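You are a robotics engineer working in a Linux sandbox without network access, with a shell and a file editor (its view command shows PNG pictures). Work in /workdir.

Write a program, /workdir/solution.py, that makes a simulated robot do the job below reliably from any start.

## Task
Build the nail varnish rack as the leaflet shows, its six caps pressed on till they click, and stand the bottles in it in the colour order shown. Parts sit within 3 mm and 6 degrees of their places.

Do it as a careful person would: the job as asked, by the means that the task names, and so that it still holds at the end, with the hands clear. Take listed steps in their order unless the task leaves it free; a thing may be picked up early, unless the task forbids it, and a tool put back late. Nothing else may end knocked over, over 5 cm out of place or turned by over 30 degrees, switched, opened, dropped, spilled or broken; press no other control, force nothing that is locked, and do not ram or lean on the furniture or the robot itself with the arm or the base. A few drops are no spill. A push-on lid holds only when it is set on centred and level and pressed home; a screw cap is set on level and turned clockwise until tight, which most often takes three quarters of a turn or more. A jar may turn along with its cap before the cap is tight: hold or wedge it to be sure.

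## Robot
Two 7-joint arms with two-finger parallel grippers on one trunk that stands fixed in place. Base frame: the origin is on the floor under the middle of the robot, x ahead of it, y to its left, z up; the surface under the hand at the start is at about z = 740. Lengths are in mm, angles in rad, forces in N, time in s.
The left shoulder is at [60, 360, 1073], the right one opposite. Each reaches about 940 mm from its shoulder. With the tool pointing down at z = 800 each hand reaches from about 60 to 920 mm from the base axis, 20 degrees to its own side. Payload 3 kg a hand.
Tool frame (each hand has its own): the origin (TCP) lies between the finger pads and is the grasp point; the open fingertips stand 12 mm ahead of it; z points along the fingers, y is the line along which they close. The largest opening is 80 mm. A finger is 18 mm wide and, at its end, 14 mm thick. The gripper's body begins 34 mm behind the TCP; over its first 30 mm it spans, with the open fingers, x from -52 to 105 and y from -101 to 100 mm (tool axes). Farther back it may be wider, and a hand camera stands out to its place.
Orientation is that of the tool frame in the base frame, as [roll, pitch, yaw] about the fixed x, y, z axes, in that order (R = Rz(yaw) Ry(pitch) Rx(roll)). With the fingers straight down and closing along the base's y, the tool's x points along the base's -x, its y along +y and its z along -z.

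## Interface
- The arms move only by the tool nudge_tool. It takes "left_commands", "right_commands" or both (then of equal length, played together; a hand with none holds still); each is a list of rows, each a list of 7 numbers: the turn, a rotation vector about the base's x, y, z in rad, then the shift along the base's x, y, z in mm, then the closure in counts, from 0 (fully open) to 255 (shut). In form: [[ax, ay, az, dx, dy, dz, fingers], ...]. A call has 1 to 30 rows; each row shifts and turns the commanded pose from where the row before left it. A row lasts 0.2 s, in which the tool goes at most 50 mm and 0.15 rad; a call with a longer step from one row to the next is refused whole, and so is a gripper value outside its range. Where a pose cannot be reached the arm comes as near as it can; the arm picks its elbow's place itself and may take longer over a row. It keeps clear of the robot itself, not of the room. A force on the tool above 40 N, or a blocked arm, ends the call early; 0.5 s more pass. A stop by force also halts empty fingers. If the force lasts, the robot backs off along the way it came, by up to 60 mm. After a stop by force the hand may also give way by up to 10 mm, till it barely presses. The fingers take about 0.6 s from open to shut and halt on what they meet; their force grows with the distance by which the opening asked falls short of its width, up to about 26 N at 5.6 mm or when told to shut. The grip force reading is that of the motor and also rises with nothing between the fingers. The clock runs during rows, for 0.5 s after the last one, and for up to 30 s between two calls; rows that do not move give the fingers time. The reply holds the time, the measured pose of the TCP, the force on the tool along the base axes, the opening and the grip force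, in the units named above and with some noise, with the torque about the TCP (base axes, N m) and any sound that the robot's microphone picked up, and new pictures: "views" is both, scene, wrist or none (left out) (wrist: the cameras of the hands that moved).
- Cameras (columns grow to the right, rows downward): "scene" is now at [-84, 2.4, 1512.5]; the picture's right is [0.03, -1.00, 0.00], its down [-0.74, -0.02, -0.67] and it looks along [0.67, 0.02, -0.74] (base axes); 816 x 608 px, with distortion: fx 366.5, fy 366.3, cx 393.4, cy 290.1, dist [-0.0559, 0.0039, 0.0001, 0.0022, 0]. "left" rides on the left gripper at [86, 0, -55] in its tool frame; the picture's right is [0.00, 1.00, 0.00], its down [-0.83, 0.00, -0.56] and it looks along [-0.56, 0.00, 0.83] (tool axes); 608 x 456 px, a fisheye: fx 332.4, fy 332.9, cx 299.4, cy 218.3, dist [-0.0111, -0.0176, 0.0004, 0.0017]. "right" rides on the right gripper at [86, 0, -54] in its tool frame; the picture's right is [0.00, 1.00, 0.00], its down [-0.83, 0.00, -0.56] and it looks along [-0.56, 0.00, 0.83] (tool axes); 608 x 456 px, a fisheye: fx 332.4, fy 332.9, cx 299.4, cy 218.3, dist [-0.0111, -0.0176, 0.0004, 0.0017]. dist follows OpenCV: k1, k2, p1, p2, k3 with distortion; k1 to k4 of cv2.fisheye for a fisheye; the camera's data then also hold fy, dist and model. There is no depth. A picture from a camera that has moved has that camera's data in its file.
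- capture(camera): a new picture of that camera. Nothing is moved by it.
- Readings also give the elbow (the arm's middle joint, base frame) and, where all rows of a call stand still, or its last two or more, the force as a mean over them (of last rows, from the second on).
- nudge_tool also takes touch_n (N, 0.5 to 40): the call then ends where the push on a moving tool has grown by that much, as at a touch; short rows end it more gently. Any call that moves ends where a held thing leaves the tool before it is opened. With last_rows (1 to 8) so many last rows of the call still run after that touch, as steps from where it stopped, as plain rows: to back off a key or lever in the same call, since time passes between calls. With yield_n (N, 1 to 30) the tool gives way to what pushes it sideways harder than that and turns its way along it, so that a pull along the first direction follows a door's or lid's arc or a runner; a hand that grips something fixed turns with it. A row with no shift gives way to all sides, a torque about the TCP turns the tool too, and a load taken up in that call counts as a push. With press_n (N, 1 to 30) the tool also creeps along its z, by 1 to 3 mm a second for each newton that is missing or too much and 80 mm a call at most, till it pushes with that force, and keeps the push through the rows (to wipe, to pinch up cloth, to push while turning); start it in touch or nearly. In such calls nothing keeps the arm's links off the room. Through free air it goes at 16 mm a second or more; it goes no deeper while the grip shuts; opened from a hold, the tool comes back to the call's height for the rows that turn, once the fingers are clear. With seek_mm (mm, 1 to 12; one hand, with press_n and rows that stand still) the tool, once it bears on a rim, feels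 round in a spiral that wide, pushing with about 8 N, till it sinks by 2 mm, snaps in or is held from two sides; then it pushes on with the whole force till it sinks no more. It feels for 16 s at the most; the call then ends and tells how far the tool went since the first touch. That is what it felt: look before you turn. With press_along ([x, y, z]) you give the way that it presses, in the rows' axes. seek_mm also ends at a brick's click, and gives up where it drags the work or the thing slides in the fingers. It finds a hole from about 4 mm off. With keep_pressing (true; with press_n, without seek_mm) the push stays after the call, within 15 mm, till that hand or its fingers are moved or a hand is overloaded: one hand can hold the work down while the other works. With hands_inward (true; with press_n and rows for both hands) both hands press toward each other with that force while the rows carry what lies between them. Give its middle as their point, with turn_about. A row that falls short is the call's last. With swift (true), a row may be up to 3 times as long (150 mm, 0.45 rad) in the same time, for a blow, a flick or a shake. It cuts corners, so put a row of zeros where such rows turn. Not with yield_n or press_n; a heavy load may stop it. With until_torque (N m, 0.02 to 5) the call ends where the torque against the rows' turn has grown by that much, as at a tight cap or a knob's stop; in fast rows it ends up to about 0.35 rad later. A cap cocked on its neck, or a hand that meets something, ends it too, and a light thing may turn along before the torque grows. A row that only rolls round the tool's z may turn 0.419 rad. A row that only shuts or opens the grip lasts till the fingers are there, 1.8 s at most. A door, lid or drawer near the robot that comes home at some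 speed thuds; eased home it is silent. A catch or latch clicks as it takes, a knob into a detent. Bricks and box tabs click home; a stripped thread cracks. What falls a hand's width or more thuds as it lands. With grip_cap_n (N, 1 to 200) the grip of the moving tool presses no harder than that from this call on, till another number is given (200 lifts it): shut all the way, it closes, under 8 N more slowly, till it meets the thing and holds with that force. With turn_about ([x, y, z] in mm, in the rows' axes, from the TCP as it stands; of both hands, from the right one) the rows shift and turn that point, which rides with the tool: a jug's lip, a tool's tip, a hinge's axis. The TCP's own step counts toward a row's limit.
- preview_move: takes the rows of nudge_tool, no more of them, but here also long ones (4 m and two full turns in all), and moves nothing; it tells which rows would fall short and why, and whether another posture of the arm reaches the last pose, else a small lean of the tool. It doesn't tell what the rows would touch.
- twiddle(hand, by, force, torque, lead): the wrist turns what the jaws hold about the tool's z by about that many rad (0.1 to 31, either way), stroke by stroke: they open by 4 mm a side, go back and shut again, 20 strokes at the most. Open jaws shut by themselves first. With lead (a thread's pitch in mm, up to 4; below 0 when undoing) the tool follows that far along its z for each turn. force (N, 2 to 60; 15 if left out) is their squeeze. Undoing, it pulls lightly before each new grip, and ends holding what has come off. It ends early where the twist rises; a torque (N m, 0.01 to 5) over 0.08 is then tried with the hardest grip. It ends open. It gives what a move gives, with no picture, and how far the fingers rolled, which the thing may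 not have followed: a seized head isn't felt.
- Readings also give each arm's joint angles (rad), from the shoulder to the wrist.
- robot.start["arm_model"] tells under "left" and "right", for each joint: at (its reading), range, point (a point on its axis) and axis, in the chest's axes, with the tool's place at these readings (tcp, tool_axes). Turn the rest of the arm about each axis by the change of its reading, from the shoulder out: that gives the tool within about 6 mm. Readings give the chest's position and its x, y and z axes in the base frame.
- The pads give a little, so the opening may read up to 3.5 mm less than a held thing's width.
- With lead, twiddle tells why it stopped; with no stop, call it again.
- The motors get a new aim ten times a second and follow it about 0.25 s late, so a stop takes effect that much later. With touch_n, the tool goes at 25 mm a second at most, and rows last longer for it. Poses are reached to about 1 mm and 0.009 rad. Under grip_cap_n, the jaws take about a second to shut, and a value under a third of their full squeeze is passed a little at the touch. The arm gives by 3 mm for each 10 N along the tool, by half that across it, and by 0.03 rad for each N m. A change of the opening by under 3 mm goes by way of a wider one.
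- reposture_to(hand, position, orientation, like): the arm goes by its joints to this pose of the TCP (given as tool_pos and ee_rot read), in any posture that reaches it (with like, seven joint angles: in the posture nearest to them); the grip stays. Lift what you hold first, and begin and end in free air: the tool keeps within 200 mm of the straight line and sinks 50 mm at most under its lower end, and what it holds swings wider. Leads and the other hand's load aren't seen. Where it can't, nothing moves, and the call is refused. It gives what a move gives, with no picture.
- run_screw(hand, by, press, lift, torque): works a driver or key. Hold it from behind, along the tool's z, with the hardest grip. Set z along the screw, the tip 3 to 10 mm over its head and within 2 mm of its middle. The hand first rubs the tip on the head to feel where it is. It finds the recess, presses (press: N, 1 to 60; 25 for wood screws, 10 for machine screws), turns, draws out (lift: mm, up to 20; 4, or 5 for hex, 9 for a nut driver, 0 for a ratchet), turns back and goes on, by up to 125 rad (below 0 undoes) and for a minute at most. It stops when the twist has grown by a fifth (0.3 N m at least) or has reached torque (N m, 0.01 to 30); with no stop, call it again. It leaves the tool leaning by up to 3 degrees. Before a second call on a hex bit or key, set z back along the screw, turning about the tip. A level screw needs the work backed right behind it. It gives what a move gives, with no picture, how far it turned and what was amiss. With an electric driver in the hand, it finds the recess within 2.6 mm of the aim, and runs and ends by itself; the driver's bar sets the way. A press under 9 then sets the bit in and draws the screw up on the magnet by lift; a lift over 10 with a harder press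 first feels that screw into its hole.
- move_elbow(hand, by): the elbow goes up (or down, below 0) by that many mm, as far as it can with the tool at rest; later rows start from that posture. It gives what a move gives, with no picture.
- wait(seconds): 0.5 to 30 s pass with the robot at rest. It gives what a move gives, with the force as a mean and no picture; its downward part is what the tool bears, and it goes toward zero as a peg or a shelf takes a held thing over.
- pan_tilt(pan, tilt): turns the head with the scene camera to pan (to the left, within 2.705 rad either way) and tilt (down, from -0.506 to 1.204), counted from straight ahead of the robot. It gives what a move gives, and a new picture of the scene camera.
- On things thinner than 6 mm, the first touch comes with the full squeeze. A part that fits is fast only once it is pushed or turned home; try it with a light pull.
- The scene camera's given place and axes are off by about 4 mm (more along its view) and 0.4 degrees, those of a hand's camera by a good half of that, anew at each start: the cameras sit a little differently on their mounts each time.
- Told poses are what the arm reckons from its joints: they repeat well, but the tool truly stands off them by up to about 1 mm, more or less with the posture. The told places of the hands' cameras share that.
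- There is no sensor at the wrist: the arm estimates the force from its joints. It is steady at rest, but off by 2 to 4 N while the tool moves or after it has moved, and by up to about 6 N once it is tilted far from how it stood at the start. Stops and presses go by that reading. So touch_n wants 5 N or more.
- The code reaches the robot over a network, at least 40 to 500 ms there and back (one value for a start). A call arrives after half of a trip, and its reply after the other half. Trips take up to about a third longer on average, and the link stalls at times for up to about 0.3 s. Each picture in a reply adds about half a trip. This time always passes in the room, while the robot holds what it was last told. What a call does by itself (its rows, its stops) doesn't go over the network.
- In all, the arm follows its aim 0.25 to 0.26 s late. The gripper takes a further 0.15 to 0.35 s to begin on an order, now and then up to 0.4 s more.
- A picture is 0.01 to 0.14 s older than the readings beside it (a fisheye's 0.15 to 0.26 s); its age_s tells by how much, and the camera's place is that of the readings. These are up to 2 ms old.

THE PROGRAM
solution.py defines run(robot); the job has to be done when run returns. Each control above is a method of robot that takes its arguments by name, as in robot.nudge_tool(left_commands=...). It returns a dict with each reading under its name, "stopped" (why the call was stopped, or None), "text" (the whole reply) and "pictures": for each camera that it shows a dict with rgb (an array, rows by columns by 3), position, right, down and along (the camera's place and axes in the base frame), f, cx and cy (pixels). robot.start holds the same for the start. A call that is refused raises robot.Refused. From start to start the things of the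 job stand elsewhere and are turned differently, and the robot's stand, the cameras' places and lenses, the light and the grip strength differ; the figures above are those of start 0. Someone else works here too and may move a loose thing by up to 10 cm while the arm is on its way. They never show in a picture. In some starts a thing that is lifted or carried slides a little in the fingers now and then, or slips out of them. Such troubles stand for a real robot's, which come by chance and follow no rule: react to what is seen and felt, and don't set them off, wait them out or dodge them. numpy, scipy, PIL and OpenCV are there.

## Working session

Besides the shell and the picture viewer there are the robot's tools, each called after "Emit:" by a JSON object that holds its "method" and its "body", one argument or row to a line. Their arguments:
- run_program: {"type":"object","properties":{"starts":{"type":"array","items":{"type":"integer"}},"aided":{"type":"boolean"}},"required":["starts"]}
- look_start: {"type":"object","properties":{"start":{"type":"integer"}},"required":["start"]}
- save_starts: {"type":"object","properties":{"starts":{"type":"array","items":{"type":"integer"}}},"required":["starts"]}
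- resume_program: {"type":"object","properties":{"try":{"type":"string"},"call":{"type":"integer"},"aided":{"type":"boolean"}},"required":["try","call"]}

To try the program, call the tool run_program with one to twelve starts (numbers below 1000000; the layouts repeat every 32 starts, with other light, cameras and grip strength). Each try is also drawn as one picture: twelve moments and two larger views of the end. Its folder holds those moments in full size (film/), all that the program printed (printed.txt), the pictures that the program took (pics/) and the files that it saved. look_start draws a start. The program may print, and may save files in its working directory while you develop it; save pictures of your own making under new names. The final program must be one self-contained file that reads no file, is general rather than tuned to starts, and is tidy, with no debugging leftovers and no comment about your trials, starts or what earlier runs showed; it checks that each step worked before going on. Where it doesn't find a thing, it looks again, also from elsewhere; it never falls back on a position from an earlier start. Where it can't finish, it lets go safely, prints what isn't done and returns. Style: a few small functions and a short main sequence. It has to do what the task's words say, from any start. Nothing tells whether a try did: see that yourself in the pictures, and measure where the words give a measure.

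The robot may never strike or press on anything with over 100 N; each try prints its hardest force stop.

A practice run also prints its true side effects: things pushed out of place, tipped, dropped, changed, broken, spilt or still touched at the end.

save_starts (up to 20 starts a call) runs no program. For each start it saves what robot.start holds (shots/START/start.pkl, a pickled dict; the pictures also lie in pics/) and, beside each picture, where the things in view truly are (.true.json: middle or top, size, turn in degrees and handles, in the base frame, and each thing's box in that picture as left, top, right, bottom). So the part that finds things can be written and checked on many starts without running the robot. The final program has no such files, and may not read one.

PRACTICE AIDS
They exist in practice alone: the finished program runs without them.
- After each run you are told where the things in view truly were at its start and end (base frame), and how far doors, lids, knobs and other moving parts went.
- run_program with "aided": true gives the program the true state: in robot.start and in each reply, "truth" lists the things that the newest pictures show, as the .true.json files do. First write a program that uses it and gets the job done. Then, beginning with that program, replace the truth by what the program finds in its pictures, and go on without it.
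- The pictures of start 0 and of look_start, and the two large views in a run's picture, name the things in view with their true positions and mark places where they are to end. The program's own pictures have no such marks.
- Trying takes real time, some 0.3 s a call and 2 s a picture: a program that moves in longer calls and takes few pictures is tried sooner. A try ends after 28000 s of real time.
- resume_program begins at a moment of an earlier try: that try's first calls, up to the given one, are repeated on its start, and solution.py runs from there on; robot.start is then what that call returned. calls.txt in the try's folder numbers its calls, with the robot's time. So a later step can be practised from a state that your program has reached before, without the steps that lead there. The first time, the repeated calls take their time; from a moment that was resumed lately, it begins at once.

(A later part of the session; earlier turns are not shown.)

Emit:
{"method": "run_program", "body": {
  "starts": [296,297,298,299,300,301,302,303,304,305,306,307]
}}

```text
start 296: the program ran to its end; ended at 1249 s after 696 calls; force stops 0; side effects: none; picture: runs/032_start296/film.png
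truly, at the start (base frame, mm): rack base middle [472.0, -102.0, 756.0], turned -98.0 degrees; stepped rack side middle [688.0, -228.0, 798.0], turned -90.0 degrees; stepped rack side middle [688.0, -274.0, 798.0], turned -90.0 degrees; rack shelf middle [717.0, 377.0, 746.0], turned -172.0 degrees; red varnish bottle middle [735.0, -346.0, 784.0], turned -156.0 degrees; orange varnish bottle middle [778.0, -419.0, 784.0], turned -81.0 degrees; yellow varnish bottle middle [457.0, -300.0, 755.0], turned -92.0 degrees; rack shelf middle [699.0, -34.0, 752.0], turned -117.0 degrees; green varnish bottle middle [821.0, -485.0, 778.0], turned 33.0 degrees; teal varnish bottle middle [915.0, -249.0, 778.0], turned 133.0 degrees; blue varnish bottle middle [666.0, -539.0, 778.0], turned -93.0 degrees; rack shelf middle [731.0, 193.0, 752.0], turned -96.0 degrees; purple varnish bottle middle [888.0, -315.0, 755.0], turned 81.0 degrees; pink varnish bottle middle [844.0, -223.0, 778.0], turned 177.0 degrees; white varnish bottle middle [749.0, -538.0, 778.0], turned -95.0 degrees; gold end cap middle [609.0, 95.0, 753.0], turned -126.0 degrees
truly, at the end (base frame, mm): rack base middle [397.0, -90.0, 751.0], turned -98.0 degrees; stepped rack side middle [386.0, -177.0, 802.0], turned -98.0 degrees; stepped rack side middle [410.0, -3.0, 802.0], turned -98.0 degrees; rack shelf middle [399.0, -89.0, 810.0], turned 82.0 degrees; red varnish bottle middle [360.0, -35.0, 818.0], turned -104.0 degrees; orange varnish bottle middle [353.0, -84.0, 818.0], turned -44.0 degrees; yellow varnish bottle middle [346.0, -131.0, 818.0], turned -61.0 degrees; rack shelf middle [353.0, -84.0, 782.0], turned -98.0 degrees; green varnish bottle middle [405.0, -42.0, 846.0], turned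 85.0 degrees; teal varnish bottle middle [398.0, -89.0, 846.0], turned 66.0 degrees; blue varnish bottle middle [392.0, -137.0, 846.0], turned -41.0 degrees; rack shelf middle [444.0, -96.0, 838.0], turned -98.0 degrees; purple varnish bottle middle [451.0, -48.0, 874.0], turned 15.0 degrees; pink varnish bottle middle [444.0, -96.0, 874.0], turned 49.0 degrees; white varnish bottle middle [437.0, -143.0, 874.0], turned -43.0 degrees; gold end cap middle [340.0, -170.0, 796.0], turned 61.0 degrees
The rack is built and filled.

start 297: the program ran to its end; ended at 1831 s after 755 calls; force stops 0; side effects: none; picture: runs/032_start297/film.png
truly, at the start (base frame, mm): rack base middle [688.0, 125.0, 757.0], turned -90.0 degrees; stepped rack side middle [688.0, -28.0, 798.0], turned -90.0 degrees; stepped rack side middle [688.0, -74.0, 798.0], turned -90.0 degrees; rack shelf middle [415.0, 398.0, 746.0], turned -87.0 degrees; red varnish bottle middle [413.0, 108.0, 778.0], turned 19.0 degrees; orange varnish bottle middle [797.0, -117.0, 784.0], turned 160.0 degrees; yellow varnish bottle middle [472.0, 66.0, 778.0], turned -52.0 degrees; rack shelf middle [634.0, 479.0, 752.0], turned -84.0 degrees; green varnish bottle middle [418.0, -89.0, 778.0], turned -121.0 degrees; teal varnish bottle middle [571.0, -327.0, 778.0], turned 51.0 degrees; blue varnish bottle middle [828.0, -313.0, 778.0], turned -87.0 degrees; rack shelf middle [720.0, 385.0, 752.0], turned -90.0 degrees; purple varnish bottle middle [898.0, -216.0, 778.0], turned 136.0 degrees; pink varnish bottle middle [535.0, 59.0, 784.0], turned -18.0 degrees; white varnish bottle middle [833.0, 53.0, 778.0], turned 161.0 degrees; gold end cap middle [775.0, 591.0, 747.0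], turned -173.0 degrees
truly, at the end (base frame, mm): rack base middle [689.0, 125.0, 757.0], turned -90.0 degrees; stepped rack side middle [689.0, 212.0, 808.0], turned -90.0 degrees; stepped rack side middle [689.0, 36.0, 808.0], turned -90.0 degrees; rack shelf middle [736.0, 124.0, 844.0], turned 90.0 degrees; red varnish bottle middle [413.0, 108.0, 778.0], turned 19.0 degrees; orange varnish bottle middle [797.0, -117.0, 784.0], turned 160.0 degrees; yellow varnish bottle middle [472.0, 66.0, 778.0], turned -52.0 degrees; rack shelf middle [643.0, 124.0, 788.0], turned 89.0 degrees; green varnish bottle middle [418.0, -89.0, 778.0], turned -121.0 degrees; teal varnish bottle middle [571.0, -327.0, 778.0], turned 51.0 degrees; blue varnish bottle middle [828.0, -313.0, 778.0], turned -87.0 degrees; rack shelf middle [690.0, 124.0, 816.0], turned -90.0 degrees; purple varnish bottle middle [898.0, -216.0, 778.0], turned 136.0 degrees; pink varnish bottle middle [535.0, 59.0, 784.0], turned -18.0 degrees; white varnish bottle middle [369.0, 10.0, 778.0], turned -63.0 degrees; gold end cap middle [643.0, 37.0, 802.0], turned 170.0 degrees
Trouble: the gold cap isn't where it was.
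Trouble: there is no way to fit the gold cap.
Trouble: there is no way to fit the gold cap.
Trouble: there is no way to fit the gold cap.
Trouble: there is no way to fit the gold cap.
Trouble: there is no way to fit the gold cap.
Trouble: there is no way to fit the gold cap.
Not fitted: gold cap, red bottle, orange bottle, yellow bottle, green bottle, teal bottle, blue bottle, purple bottle, pink bottle, white bottle

start 298: the program ran to its end; ended at 1490 s after 756 calls; force stops 0; side effects: none; picture: runs/032_start298/film.png
truly, at the start (base frame, mm): rack base middle [688.0, 25.0, 757.0], turned -90.0 degrees; stepped rack side middle [688.0, -128.0, 798.0], turned -90.0 degrees; stepped rack side middle [688.0, -174.0, 798.0], turned -90.0 degrees; rack shelf middle [521.0, 108.0, 752.0], turned -113.0 degrees; red varnish bottle middle [897.0, -45.0, 778.0], turned 52.0 degrees; orange varnish bottle middle [793.0, -307.0, 784.0], turned 60.0 degrees; yellow varnish bottle middle [456.0, -110.0, 778.0], turned -177.0 degrees; rack shelf middle [607.0, 374.0, 752.0], turned -110.0 degrees; green varnish bottle middle [800.0, -364.0, 784.0], turned 127.0 degrees; teal varnish bottle middle [710.0, -446.0, 778.0], turned 154.0 degrees; blue varnish bottle middle [883.0, -108.0, 778.0], turned 21.0 degrees; rack shelf middle [720.0, 285.0, 752.0], turned -90.0 degrees; purple varnish bottle middle [671.0, -217.0, 784.0], turned 12.0 degrees; pink varnish bottle middle [563.0, -148.0, 784.0], turned 87.0 degrees; white varnish bottle middle [397.0, -179.0, 778.0], turned 9.0 degrees; gold end cap middle [730.0, 420.0, 748.0], turned -8.0 degrees
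truly, at the end (base frame, mm): rack base middle [689.0, 25.0, 757.0], turned -90.0 degrees; stepped rack side middle [689.0, 113.0, 808.0], turned -90.0 degrees; stepped rack side middle [689.0, -63.0, 808.0], turned -90.0 degrees; rack shelf middle [644.0, 25.0, 788.0], turned -90.0 degrees; red varnish bottle middle [643.0, 73.0, 824.0], turned 172.0 degrees; orange varnish bottle middle [644.0, 25.0, 824.0], turned 135.0 degrees; yellow varnish bottle middle [644.0, -23.0, 824.0], turned -163.0 degrees; rack shelf middle [690.0, 25.0, 816.0], turned 90.0 degrees; green varnish bottle middle [690.0, 73.0, 852.0], turned 158.0 degrees; teal varnish bottle middle [690.0, 25.0, 852.0], turned -146.0 degrees; blue varnish bottle middle [690.0, -23.0, 852.0], turned 140.0 degrees; rack shelf middle [736.0, 25.0, 844.0], turned -90.0 degrees; purple varnish bottle middle [736.0, 74.0, 880.0], turned 177.0 degrees; pink varnish bottle middle [736.0, 25.0, 880.0], turned 101.0 degrees; white varnish bottle middle [736.0, -23.0, 880.0], turned -66.0 degrees; gold end cap middle [735.0, 113.0, 858.0], turned -179.0 degrees
Trouble: the gold cap can't be set down as it is held.
Trouble: the shelf slipped out of the fingers.
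The rack is built and filled.

start 299: the program ran to its end; ended at 1327 s after 594 calls; force stops 0; side effects: none; picture: runs/032_start299/film.png
truly, at the start (base frame, mm): rack base middle [688.0, -75.0, 757.0], turned -90.0 degrees; stepped rack side middle [688.0, -228.0, 798.0], turned -90.0 degrees; stepped rack side middle [688.0, -274.0, 798.0], turned -90.0 degrees; rack shelf middle [547.0, -37.0, 752.0], turned 82.0 degrees; red varnish bottle middle [833.0, -541.0, 778.0], turned -132.0 degrees; orange varnish bottle middle [673.0, -395.0, 784.0], turned 48.0 degrees; yellow varnish bottle middle [527.0, -453.0, 784.0], turned -105.0 degrees; rack shelf middle [631.0, 221.0, 752.0], turned -91.0 degrees; green varnish bottle middle [777.0, -436.0, 784.0], turned 25.0 degrees; teal varnish bottle middle [536.0, -189.0, 784.0], turned -75.0 degrees; blue varnish bottle middle [577.0, -444.0, 784.0], turned 90.0 degrees; rack shelf middle [720.0, 185.0, 752.0], turned -90.0 degrees; purple varnish bottle middle [648.0, -542.0, 778.0], turned -130.0 degrees; pink varnish bottle middle [564.0, -324.0, 784.0], turned -28.0 degrees; white varnish bottle middle [515.0, -573.0, 778.0], turned 110.0 degrees; gold end cap middle [662.0, 87.0, 753.0], turned 129.0 degrees
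truly, at the end (base frame, mm): rack base middle [689.0, -75.0, 757.0], turned -90.0 degrees; stepped rack side middle [689.0, -163.0, 808.0], turned -90.0 degrees; stepped rack side middle [690.0, 13.0, 808.0], turned -90.0 degrees; rack shelf middle [644.0, -74.0, 788.0], turned 90.0 degrees; red varnish bottle middle [645.0, -27.0, 824.0], turned 124.0 degrees; orange varnish bottle middle [645.0, -75.0, 824.0], turned 93.0 degrees; yellow varnish bottle middle [644.0, -122.0, 824.0], turned -45.0 degrees; rack shelf middle [735.0, -75.0, 844.0], turned -90.0 degrees; green varnish bottle middle [690.0, -27.0, 852.0], turned 55.0 degrees; teal varnish bottle middle [690.0, -75.0, 852.0], turned -45.0 degrees; blue varnish bottle middle [691.0, -123.0, 852.0], turned 146.0 degrees; rack shelf middle [690.0, -75.0, 816.0], turned -90.0 degrees; purple varnish bottle middle [736.0, -27.0, 880.0], turned -85.0 degrees; pink varnish bottle middle [736.0, -74.0, 880.0], turned 17.0 degrees; white varnish bottle middle [736.0, -123.0, 880.0], turned -175.0 degrees; gold end cap middle [735.0, -163.0, 858.0], turned -173.0 degrees
The rack is built and filled.

start 300: the program ran to its end; ended at 1140 s after 590 calls; force stops 0; side effects: none; picture: runs/032_start300/film.png
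truly, at the start (base frame, mm): rack base middle [681.0, 149.0, 757.0], turned 95.0 degrees; stepped rack side middle [683.0, -33.0, 798.0], turned -90.0 degrees; stepped rack side middle [683.0, -79.0, 798.0], turned -90.0 degrees; rack shelf middle [454.0, 384.0, 746.0], turned 77.0 degrees; red varnish bottle middle [832.0, -237.0, 778.0], turned 122.0 degrees; orange varnish bottle middle [845.0, -57.0, 778.0], turned -60.0 degrees; yellow varnish bottle middle [526.0, -48.0, 784.0], turned -132.0 degrees; rack shelf middle [636.0, 380.0, 752.0], turned -90.0 degrees; green varnish bottle middle [903.0, 94.0, 778.0], turned 67.0 degrees; teal varnish bottle middle [615.0, -371.0, 778.0], turned -131.0 degrees; blue varnish bottle middle [703.0, -218.0, 784.0], turned 178.0 degrees; rack shelf middle [718.0, 379.0, 752.0], turned -90.0 degrees; purple varnish bottle middle [706.0, -331.0, 778.0], turned 119.0 degrees; pink varnish bottle middle [526.0, 13.0, 784.0], turned -90.0 degrees; white varnish bottle middle [784.0, -158.0, 784.0], turned -57.0 degrees; gold end cap middle [646.0, 524.0, 747.0], turned 107.0 degrees
truly, at the end (base frame, mm): rack base middle [682.0, 149.0, 757.0], turned 95.0 degrees; stepped rack side middle [675.0, 237.0, 808.0], turned -85.0 degrees; stepped rack side middle [690.0, 61.0, 808.0], turned -85.0 degrees; rack shelf middle [638.0, 145.0, 788.0], turned -85.0 degrees; red varnish bottle middle [635.0, 194.0, 824.0], turned -174.0 degrees; orange varnish bottle middle [637.0, 145.0, 824.0], turned 49.0 degrees; yellow varnish bottle middle [641.0, 98.0, 824.0], turned -128.0 degrees; rack shelf middle [729.0, 153.0, 844.0], turned -85.0 degrees; green varnish bottle middle [679.0, 197.0, 852.0], turned -123.0 degrees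; teal varnish bottle middle [683.0, 149.0, 852.0], turned -81.0 degrees; blue varnish bottle middle [688.0, 102.0, 852.0], turned -147.0 degrees; rack shelf middle [684.0, 149.0, 816.0], turned -85.0 degrees; purple varnish bottle middle [724.0, 201.0, 880.0], turned -26.0 degrees; pink varnish bottle middle [729.0, 153.0, 880.0], turned -101.0 degrees; white varnish bottle middle [733.0, 106.0, 880.0], turned -22.0 degrees; gold end cap middle [721.0, 241.0, 858.0], turned 22.0 degrees
The rack is built and filled.

start 301: the program ran to its end; ended at 1185 s after 687 calls; force stops 0; side effects: none; picture: runs/032_start301/film.png
truly, at the start (base frame, mm): rack base middle [688.0, 125.0, 757.0], turned -90.0 degrees; stepped rack side middle [688.0, -28.0, 798.0], turned -90.0 degrees; stepped rack side middle [688.0, -74.0, 798.0], turned -90.0 degrees; rack shelf middle [429.0, 396.0, 746.0], turned -85.0 degrees; red varnish bottle middle [687.0, -160.0, 784.0], turned 131.0 degrees; orange varnish bottle middle [423.0, 1.0, 778.0], turned -41.0 degrees; yellow varnish bottle middle [591.0, -338.0, 755.0], turned 2.0 degrees; rack shelf middle [547.0, 392.0, 752.0], turned -84.0 degrees; green varnish bottle middle [879.0, -77.0, 755.0], turned 94.0 degrees; teal varnish bottle middle [753.0, -170.0, 784.0], turned -132.0 degrees; blue varnish bottle middle [812.0, -262.0, 784.0], turned 54.0 degrees; rack shelf middle [720.0, 385.0, 752.0], turned -90.0 degrees; purple varnish bottle middle [591.0, -77.0, 784.0], turned 93.0 degrees; pink varnish bottle middle [686.0, -355.0, 778.0], turned -31.0 degrees; white varnish bottle middle [441.0, -38.0, 755.0], turned 91.0 degrees; gold end cap middle [812.0, 215.0, 753.0], turned -78.0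 degrees
truly, at the end (base frame, mm): rack base middle [688.0, 125.0, 757.0], turned -90.0 degrees; stepped rack side middle [689.0, 213.0, 808.0], turned -90.0 degrees; stepped rack side middle [689.0, 37.0, 808.0], turned -90.0 degrees; rack shelf middle [736.0, 124.0, 844.0], turned 90.0 degrees; red varnish bottle middle [643.0, 173.0, 824.0], turned -154.0 degrees; orange varnish bottle middle [642.0, 126.0, 824.0], turned -41.0 degrees; yellow varnish bottle middle [643.0, 76.0, 824.0], turned -158.0 degrees; rack shelf middle [643.0, 125.0, 788.0], turned -90.0 degrees; green varnish bottle middle [688.0, 172.0, 852.0], turned 39.0 degrees; teal varnish bottle middle [689.0, 125.0, 852.0], turned -88.0 degrees; blue varnish bottle middle [690.0, 77.0, 852.0], turned 99.0 degrees; rack shelf middle [689.0, 124.0, 816.0], turned -90.0 degrees; purple varnish bottle middle [736.0, 173.0, 880.0], turned 33.0 degrees; pink varnish bottle middle [735.0, 125.0, 880.0], turned 14.0 degrees; white varnish bottle middle [735.0, 76.0, 880.0], turned -108.0 degrees; gold end cap middle [689.0, 37.0, 830.0], turned 101.0 degrees
The rack is built and filled.

start 302: the program ran to its end; ended at 1361 s after 712 calls; force stops 0; side effects: none; picture: runs/032_start302/film.png
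truly, at the start (base frame, mm): rack base middle [688.0, 25.0, 757.0], turned -90.0 degrees; stepped rack side middle [688.0, -128.0, 798.0], turned -90.0 degrees; stepped rack side middle [688.0, -174.0, 798.0], turned -90.0 degrees; rack shelf middle [482.0, 139.0, 751.0], turned 48.0 degrees; red varnish bottle middle [737.0, -266.0, 784.0], turned 175.0 degrees; orange varnish bottle middle [834.0, -430.0, 778.0], turned 31.0 degrees; yellow varnish bottle middle [886.0, -187.0, 755.0], turned -92.0 degrees; rack shelf middle [638.0, 285.0, 752.0], turned -90.0 degrees; green varnish bottle middle [430.0, -205.0, 778.0], turned 149.0 degrees; teal varnish bottle middle [782.0, -319.0, 784.0], turned -11.0 degrees; blue varnish bottle middle [889.0, -136.0, 755.0], turned -93.0 degrees; rack shelf middle [720.0, 285.0, 752.0], turned -90.0 degrees; purple varnish bottle middle [939.0, -216.0, 778.0], turned -76.0 degrees; pink varnish bottle middle [371.0, -352.0, 778.0], turned 56.0 degrees; white varnish bottle middle [807.0, -53.0, 784.0], turned -92.0 degrees; gold end cap middle [747.0, 520.0, 747.0], turned 73.0 degrees
truly, at the end (base frame, mm): rack base middle [687.0, -5.0, 757.0], turned -90.0 degrees; stepped rack side middle [687.0, -93.0, 808.0], turned -90.0 degrees; stepped rack side middle [688.0, 83.0, 808.0], turned -90.0 degrees; rack shelf middle [733.0, -5.0, 844.0], turned -90.0 degrees; red varnish bottle middle [642.0, 43.0, 824.0], turned -171.0 degrees; orange varnish bottle middle [641.0, -4.0, 824.0], turned -29.0 degrees; yellow varnish bottle middle [642.0, -53.0, 824.0], turned 39.0 degrees; rack shelf middle [641.0, -5.0, 788.0], turned -90.0 degrees; green varnish bottle middle [688.0, 44.0, 852.0], turned 163.0 degrees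; teal varnish bottle middle [688.0, -5.0, 852.0], turned 34.0 degrees; blue varnish bottle middle [688.0, -53.0, 852.0], turned -15.0 degrees; rack shelf middle [687.0, -5.0, 816.0], turned -90.0 degrees; purple varnish bottle middle [734.0, 43.0, 880.0], turned -62.0 degrees; pink varnish bottle middle [734.0, -5.0, 880.0], turned -4.0 degrees; white varnish bottle middle [735.0, -53.0, 880.0], turned 124.0 degrees; gold end cap middle [642.0, 83.0, 802.0], turned 57.0 degrees
Trouble: the rack isn't where it was.
The rack is built and filled.

start 303: the program ran to its end; ended at 1276 s after 589 calls; force stops 0; side effects: none; picture: runs/032_start303/film.png
truly, at the start (base frame, mm): rack base middle [694.0, 39.0, 757.0], turned -89.0 degrees; stepped rack side middle [697.0, -114.0, 798.0], turned -89.0 degrees; stepped rack side middle [698.0, -160.0, 798.0], turned -89.0 degrees; rack shelf middle [518.0, 355.0, 752.0], turned 24.0 degrees; red varnish bottle middle [393.0, -170.0, 778.0], turned 80.0 degrees; orange varnish bottle middle [561.0, -89.0, 784.0], turned -91.0 degrees; yellow varnish bottle middle [804.0, -431.0, 778.0], turned -89.0 degrees; rack shelf middle [433.0, 153.0, 746.0], turned 68.0 degrees; green varnish bottle middle [596.0, -195.0, 784.0], turned 62.0 degrees; teal varnish bottle middle [884.0, -228.0, 755.0], turned 96.0 degrees; blue varnish bottle middle [528.0, -408.0, 778.0], turned -97.0 degrees; rack shelf middle [721.0, 300.0, 752.0], turned -89.0 degrees; purple varnish bottle middle [359.0, -85.0, 778.0], turned 132.0 degrees; pink varnish bottle middle [749.0, -435.0, 778.0], turned -27.0 degrees; white varnish bottle middle [869.0, -97.0, 778.0], turned 86.0 degrees; gold end cap middle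 [646.0, 482.0, 747.0], turned -175.0 degrees
truly, at the end (base frame, mm): rack base middle [695.0, 39.0, 757.0], turned -89.0 degrees; stepped rack side middle [697.0, -49.0, 808.0], turned -89.0 degrees; stepped rack side middle [694.0, 127.0, 808.0], turned -89.0 degrees; rack shelf middle [650.0, 39.0, 788.0], turned -89.0 degrees; red varnish bottle middle [648.0, 87.0, 824.0], turned 51.0 degrees; orange varnish bottle middle [650.0, 38.0, 824.0], turned -74.0 degrees; yellow varnish bottle middle [650.0, -10.0, 824.0], turned -43.0 degrees; rack shelf middle [696.0, 40.0, 816.0], turned 91.0 degrees; green varnish bottle middle [694.0, 87.0, 852.0], turned 78.0 degrees; teal varnish bottle middle [694.0, 39.0, 852.0], turned 76.0 degrees; blue varnish bottle middle [697.0, -9.0, 852.0], turned -52.0 degrees; rack shelf middle [742.0, 41.0, 844.0], turned -89.0 degrees; purple varnish bottle middle [742.0, 88.0, 880.0], turned 163.0 degrees; pink varnish bottle middle [742.0, 40.0, 880.0], turned 20.0 degrees; white varnish bottle middle [742.0, -8.0, 880.0], turned 12.0 degrees; gold end cap middle [651.0, -50.0, 802.0], turned 171.0 degrees
The rack is built and filled.

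start 304: the program ran to its end; ended at 1409 s after 800 calls; force stops 0; side effects: none; picture: runs/032_start304/film.png
truly, at the start (base frame, mm): rack base middle [783.0, 60.0, 757.0], turned -91.0 degrees; stepped rack side middle [738.0, -78.0, 798.0], turned -90.0 degrees; stepped rack side middle [738.0, -124.0, 798.0], turned -90.0 degrees; rack shelf middle [543.0, 350.0, 751.0], turned -131.0 degrees; red varnish bottle middle [503.0, 98.0, 778.0], turned -66.0 degrees; orange varnish bottle middle [864.0, -269.0, 784.0], turned 81.0 degrees; yellow varnish bottle middle [755.0, -304.0, 784.0], turned -31.0 degrees; rack shelf middle [688.0, 335.0, 752.0], turned -90.0 degrees; green varnish bottle middle [439.0, -167.0, 778.0], turned 119.0 degrees; teal varnish bottle middle [703.0, -337.0, 778.0], turned 81.0 degrees; blue varnish bottle middle [513.0, 9.0, 778.0], turned -13.0 degrees; rack shelf middle [770.0, 335.0, 752.0], turned -90.0 degrees; purple varnish bottle middle [543.0, -363.0, 778.0], turned -103.0 degrees; pink varnish bottle middle [894.0, -139.0, 778.0], turned -32.0 degrees; white varnish bottle middle [918.0, 138.0, 778.0], turned -155.0 degrees; gold end cap middle [831.0, 540.0, 747.0], turned 44.0 degrees
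truly, at the end (base frame, mm): rack base middle [741.0, 60.0, 757.0], turned -91.0 degrees; stepped rack side middle [742.0, 147.0, 808.0], turned -91.0 degrees; stepped rack side middle [740.0, -28.0, 808.0], turned -91.0 degrees; rack shelf middle [788.0, 60.0, 844.0], turned 89.0 degrees; red varnish bottle middle [696.0, 108.0, 824.0], turned -52.0 degrees; orange varnish bottle middle [695.0, 60.0, 824.0], turned 125.0 degrees; yellow varnish bottle middle [696.0, 13.0, 824.0], turned 13.0 degrees; rack shelf middle [696.0, 60.0, 788.0], turned -91.0 degrees; green varnish bottle middle [742.0, 107.0, 852.0], turned -77.0 degrees; teal varnish bottle middle [743.0, 60.0, 852.0], turned 125.0 degrees; blue varnish bottle middle [741.0, 12.0, 852.0], turned -14.0 degrees; rack shelf middle [742.0, 59.0, 816.0], turned -91.0 degrees; purple varnish bottle middle [787.0, 107.0, 880.0], turned 121.0 degrees; pink varnish bottle middle [787.0, 59.0, 880.0], turned -2.0 degrees; white varnish bottle middle [787.0, 12.0, 880.0], turned 9.0 degrees; gold end cap middle [788.0, 147.0, 858.0], turned 103.0 degrees
Trouble: the shelf slipped out of the fingers.
Trouble: the fingers missed the gold cap.
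The rack is built and filled.

start 305: the program ran to its end; ended at 2881 s after 1596 calls; force stops 1, the hardest at 40 N; side effects: none; picture: runs/032_start305/film.png
truly, at the start (base frame, mm): rack base middle [520.0, -55.0, 757.0], turned 9.0 degrees; stepped rack side middle [688.0, -228.0, 798.0], turned -90.0 degrees; stepped rack side middle [688.0, -274.0, 798.0], turned -90.0 degrees; rack shelf middle [503.0, 266.0, 752.0], turned -32.0 degrees; red varnish bottle middle [536.0, -292.0, 784.0], turned -115.0 degrees; orange varnish bottle middle [717.0, -181.0, 784.0], turned -45.0 degrees; yellow varnish bottle middle [900.0, -56.0, 778.0], turned 2.0 degrees; rack shelf middle [638.0, 185.0, 752.0], turned -90.0 degrees; green varnish bottle middle [939.0, -214.0, 778.0], turned -70.0 degrees; teal varnish bottle middle [810.0, -427.0, 784.0], turned -12.0 degrees; blue varnish bottle middle [586.0, -449.0, 784.0], turned -134.0 degrees; rack shelf middle [720.0, 185.0, 752.0], turned -90.0 degrees; purple varnish bottle middle [552.0, -223.0, 784.0], turned 38.0 degrees; pink varnish bottle middle [830.0, -488.0, 778.0], turned -119.0 degrees; white varnish bottle middle [540.0, -527.0, 778.0], turned 156.0 degrees; gold end cap middle [533.0, 127.0, 753.0], turned -94.0 degrees
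truly, at the end (base frame, mm): rack base middle [609.0, -43.0, 757.0], turned 8.0 degrees; stepped rack side middle [696.0, -31.0, 808.0], turned -172.0 degrees; stepped rack side middle [522.0, -55.0, 808.0], turned -172.0 degrees; rack shelf middle [609.0, -43.0, 816.0], turned 8.0 degrees; red varnish bottle middle [650.0, 9.0, 824.0], turned -92.0 degrees; orange varnish bottle middle [604.0, 2.0, 824.0], turned -98.0 degrees; yellow varnish bottle middle [556.0, -3.0, 824.0], turned -170.0 degrees; rack shelf middle [616.0, -89.0, 844.0], turned -172.0 degrees; green varnish bottle middle [656.0, -36.0, 852.0], turned -122.0 degrees; teal varnish bottle middle [610.0, -42.0, 852.0], turned 40.0 degrees; blue varnish bottle middle [561.0, -49.0, 852.0], turned -141.0 degrees; rack shelf middle [603.0, 3.0, 788.0], turned 8.0 degrees; purple varnish bottle middle [664.0, -82.0, 880.0], turned 31.0 degrees; pink varnish bottle middle [616.0, -89.0, 880.0], turned 156.0 degrees; white varnish bottle middle [568.0, -96.0, 880.0], turned -137.0 degrees; gold end cap middle [516.0, -9.0, 802.0], turned -152.0 degrees
Trouble: the base is stuck.
Trouble: the shelf isn't where it was.
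Trouble: the caps don't stay on.
Trouble: the caps don't stay on.
Trouble: the blue bottle slipped out of the fingers.
The rack is built and filled.

start 306: the program ran to its end; ended at 1463 s after 848 calls; force stops 0; side effects: none; picture: runs/032_start306/film.png
truly, at the start (base frame, mm): rack base middle [598.0, -63.0, 757.0], turned 159.0 degrees; stepped rack side middle [688.0, -228.0, 798.0], turned -90.0 degrees; stepped rack side middle [688.0, -274.0, 798.0], turned -90.0 degrees; rack shelf middle [556.0, 185.0, 752.0], turned -90.0 degrees; red varnish bottle middle [674.0, -537.0, 755.0], turned -178.0 degrees; orange varnish bottle middle [787.0, -173.0, 784.0], turned -135.0 degrees; yellow varnish bottle middle [935.0, -333.0, 778.0], turned -135.0 degrees; rack shelf middle [627.0, 207.0, 752.0], turned -90.0 degrees; green varnish bottle middle [766.0, -100.0, 784.0], turned 49.0 degrees; teal varnish bottle middle [447.0, -402.0, 755.0], turned 88.0 degrees; blue varnish bottle middle [870.0, -80.0, 778.0], turned 172.0 degrees; rack shelf middle [720.0, 185.0, 752.0], turned -90.0 degrees; purple varnish bottle middle [455.0, -340.0, 755.0], turned 89.0 degrees; pink varnish bottle middle [454.0, -281.0, 755.0], turned -87.0 degrees; white varnish bottle middle [607.0, -535.0, 778.0], turned 122.0 degrees; gold end cap middle [731.0, 328.0, 747.0], turned 175.0 degrees
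truly, at the end (base frame, mm): rack base middle [598.0, -63.0, 757.0], turned 159.0 degrees; stepped rack side middle [681.0, -94.0, 808.0], turned -21.0 degrees; stepped rack side middle [516.0, -32.0, 808.0], turned -21.0 degrees; rack shelf middle [598.0, -64.0, 816.0], turned -21.0 degrees; red varnish bottle middle [538.0, -90.0, 824.0], turned 66.0 degrees; orange varnish bottle middle [581.0, -106.0, 824.0], turned -125.0 degrees; yellow varnish bottle middle [626.0, -123.0, 824.0], turned -6.0 degrees; rack shelf middle [615.0, -19.0, 844.0], turned -20.0 degrees; green varnish bottle middle [552.0, -46.0, 852.0], turned -45.0 degrees; teal varnish bottle middle [598.0, -64.0, 852.0], turned 100.0 degrees; blue varnish bottle middle [643.0, -80.0, 852.0], turned -1.0 degrees; rack shelf middle [582.0, -106.0, 788.0], turned -21.0 degrees; purple varnish bottle middle [570.0, -3.0, 880.0], turned -158.0 degrees; pink varnish bottle middle [614.0, -19.0, 880.0], turned -150.0 degrees; white varnish bottle middle [660.0, -36.0, 880.0], turned 162.0 degrees; gold end cap middle [532.0, 11.0, 858.0], turned -131.0 degrees
Trouble: the side slipped out of the fingers.
Trouble: the purple bottle slipped out of the fingers.
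The rack is built and filled.

start 307: the program ran to its end; ended at 1625 s after 772 calls; force stops 0; side effects: none; picture: runs/032_start307/film.png
truly, at the start (base frame, mm): rack base middle [756.0, -51.0, 757.0], turned -9.0 degrees; stepped rack side middle [738.0, -178.0, 798.0], turned -90.0 degrees; stepped rack side middle [738.0, -224.0, 798.0], turned -90.0 degrees; rack shelf middle [548.0, 301.0, 752.0], turned -10.0 degrees; red varnish bottle middle [829.0, -281.0, 784.0], turned 62.0 degrees; orange varnish bottle middle [848.0, -214.0, 784.0], turned 130.0 degrees; yellow varnish bottle middle [943.0, -294.0, 778.0], turned -13.0 degrees; rack shelf middle [448.0, 55.0, 746.0], turned 105.0 degrees; green varnish bottle middle [628.0, -232.0, 784.0], turned 30.0 degrees; teal varnish bottle middle [512.0, -186.0, 755.0], turned 75.0 degrees; blue varnish bottle middle [693.0, -519.0, 778.0], turned 129.0 degrees; rack shelf middle [770.0, 235.0, 752.0], turned -90.0 degrees; purple varnish bottle middle [615.0, -451.0, 778.0], turned 105.0 degrees; pink varnish bottle middle [591.0, -129.0, 784.0], turned -142.0 degrees; white varnish bottle middle [497.0, -215.0, 778.0], turned -162.0 degrees; gold end cap middle [854.0, 82.0, 753.0], turned -111.0 degrees
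truly, at the end (base frame, mm): rack base middle [684.0, -37.0, 757.0], turned -9.0 degrees; stepped rack side middle [771.0, -52.0, 808.0], turned -9.0 degrees; stepped rack side middle [598.0, -23.0, 808.0], turned -9.0 degrees; rack shelf middle [692.0, 7.0, 844.0], turned -10.0 degrees; red varnish bottle middle [629.0, -75.0, 824.0], turned 81.0 degrees; orange varnish bottle middle [676.0, -82.0, 824.0], turned -30.0 degrees; yellow varnish bottle middle [724.0, -92.0, 824.0], turned 112.0 degrees; rack shelf middle [677.0, -83.0, 788.0], turned 170.0 degrees; green varnish bottle middle [637.0, -30.0, 852.0], turned 49.0 degrees; teal varnish bottle middle [685.0, -38.0, 852.0], turned -16.0 degrees; blue varnish bottle middle [732.0, -46.0, 852.0], turned 179.0 degrees; rack shelf middle [684.0, -38.0, 816.0], turned -10.0 degrees; purple varnish bottle middle [644.0, 15.0, 880.0], turned 155.0 degrees; pink varnish bottle middle [691.0, 8.0, 880.0], turned -137.0 degrees; white varnish bottle middle [738.0, 0.0, 880.0], turned -142.0 degrees; gold end cap middle [605.0, 22.0, 858.0], turned -118.0 degrees
Trouble: the shelf isn't where it was.
The rack is built and filled.
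```

```bash
cd /workdir && python3 dev/endcrops.py 032; ls /tmp/end_032*; ls runs/032_start297; wc -l runs/032_start297/calls.txt; ls runs/032_start297/pics | wc -l
```

```text
/tmp/end_032_0.png
/tmp/end_032_1.png
calls.txt
film
film.png
pics
printed.txt
solution.py
755 runs/032_start297/calls.txt
300
```

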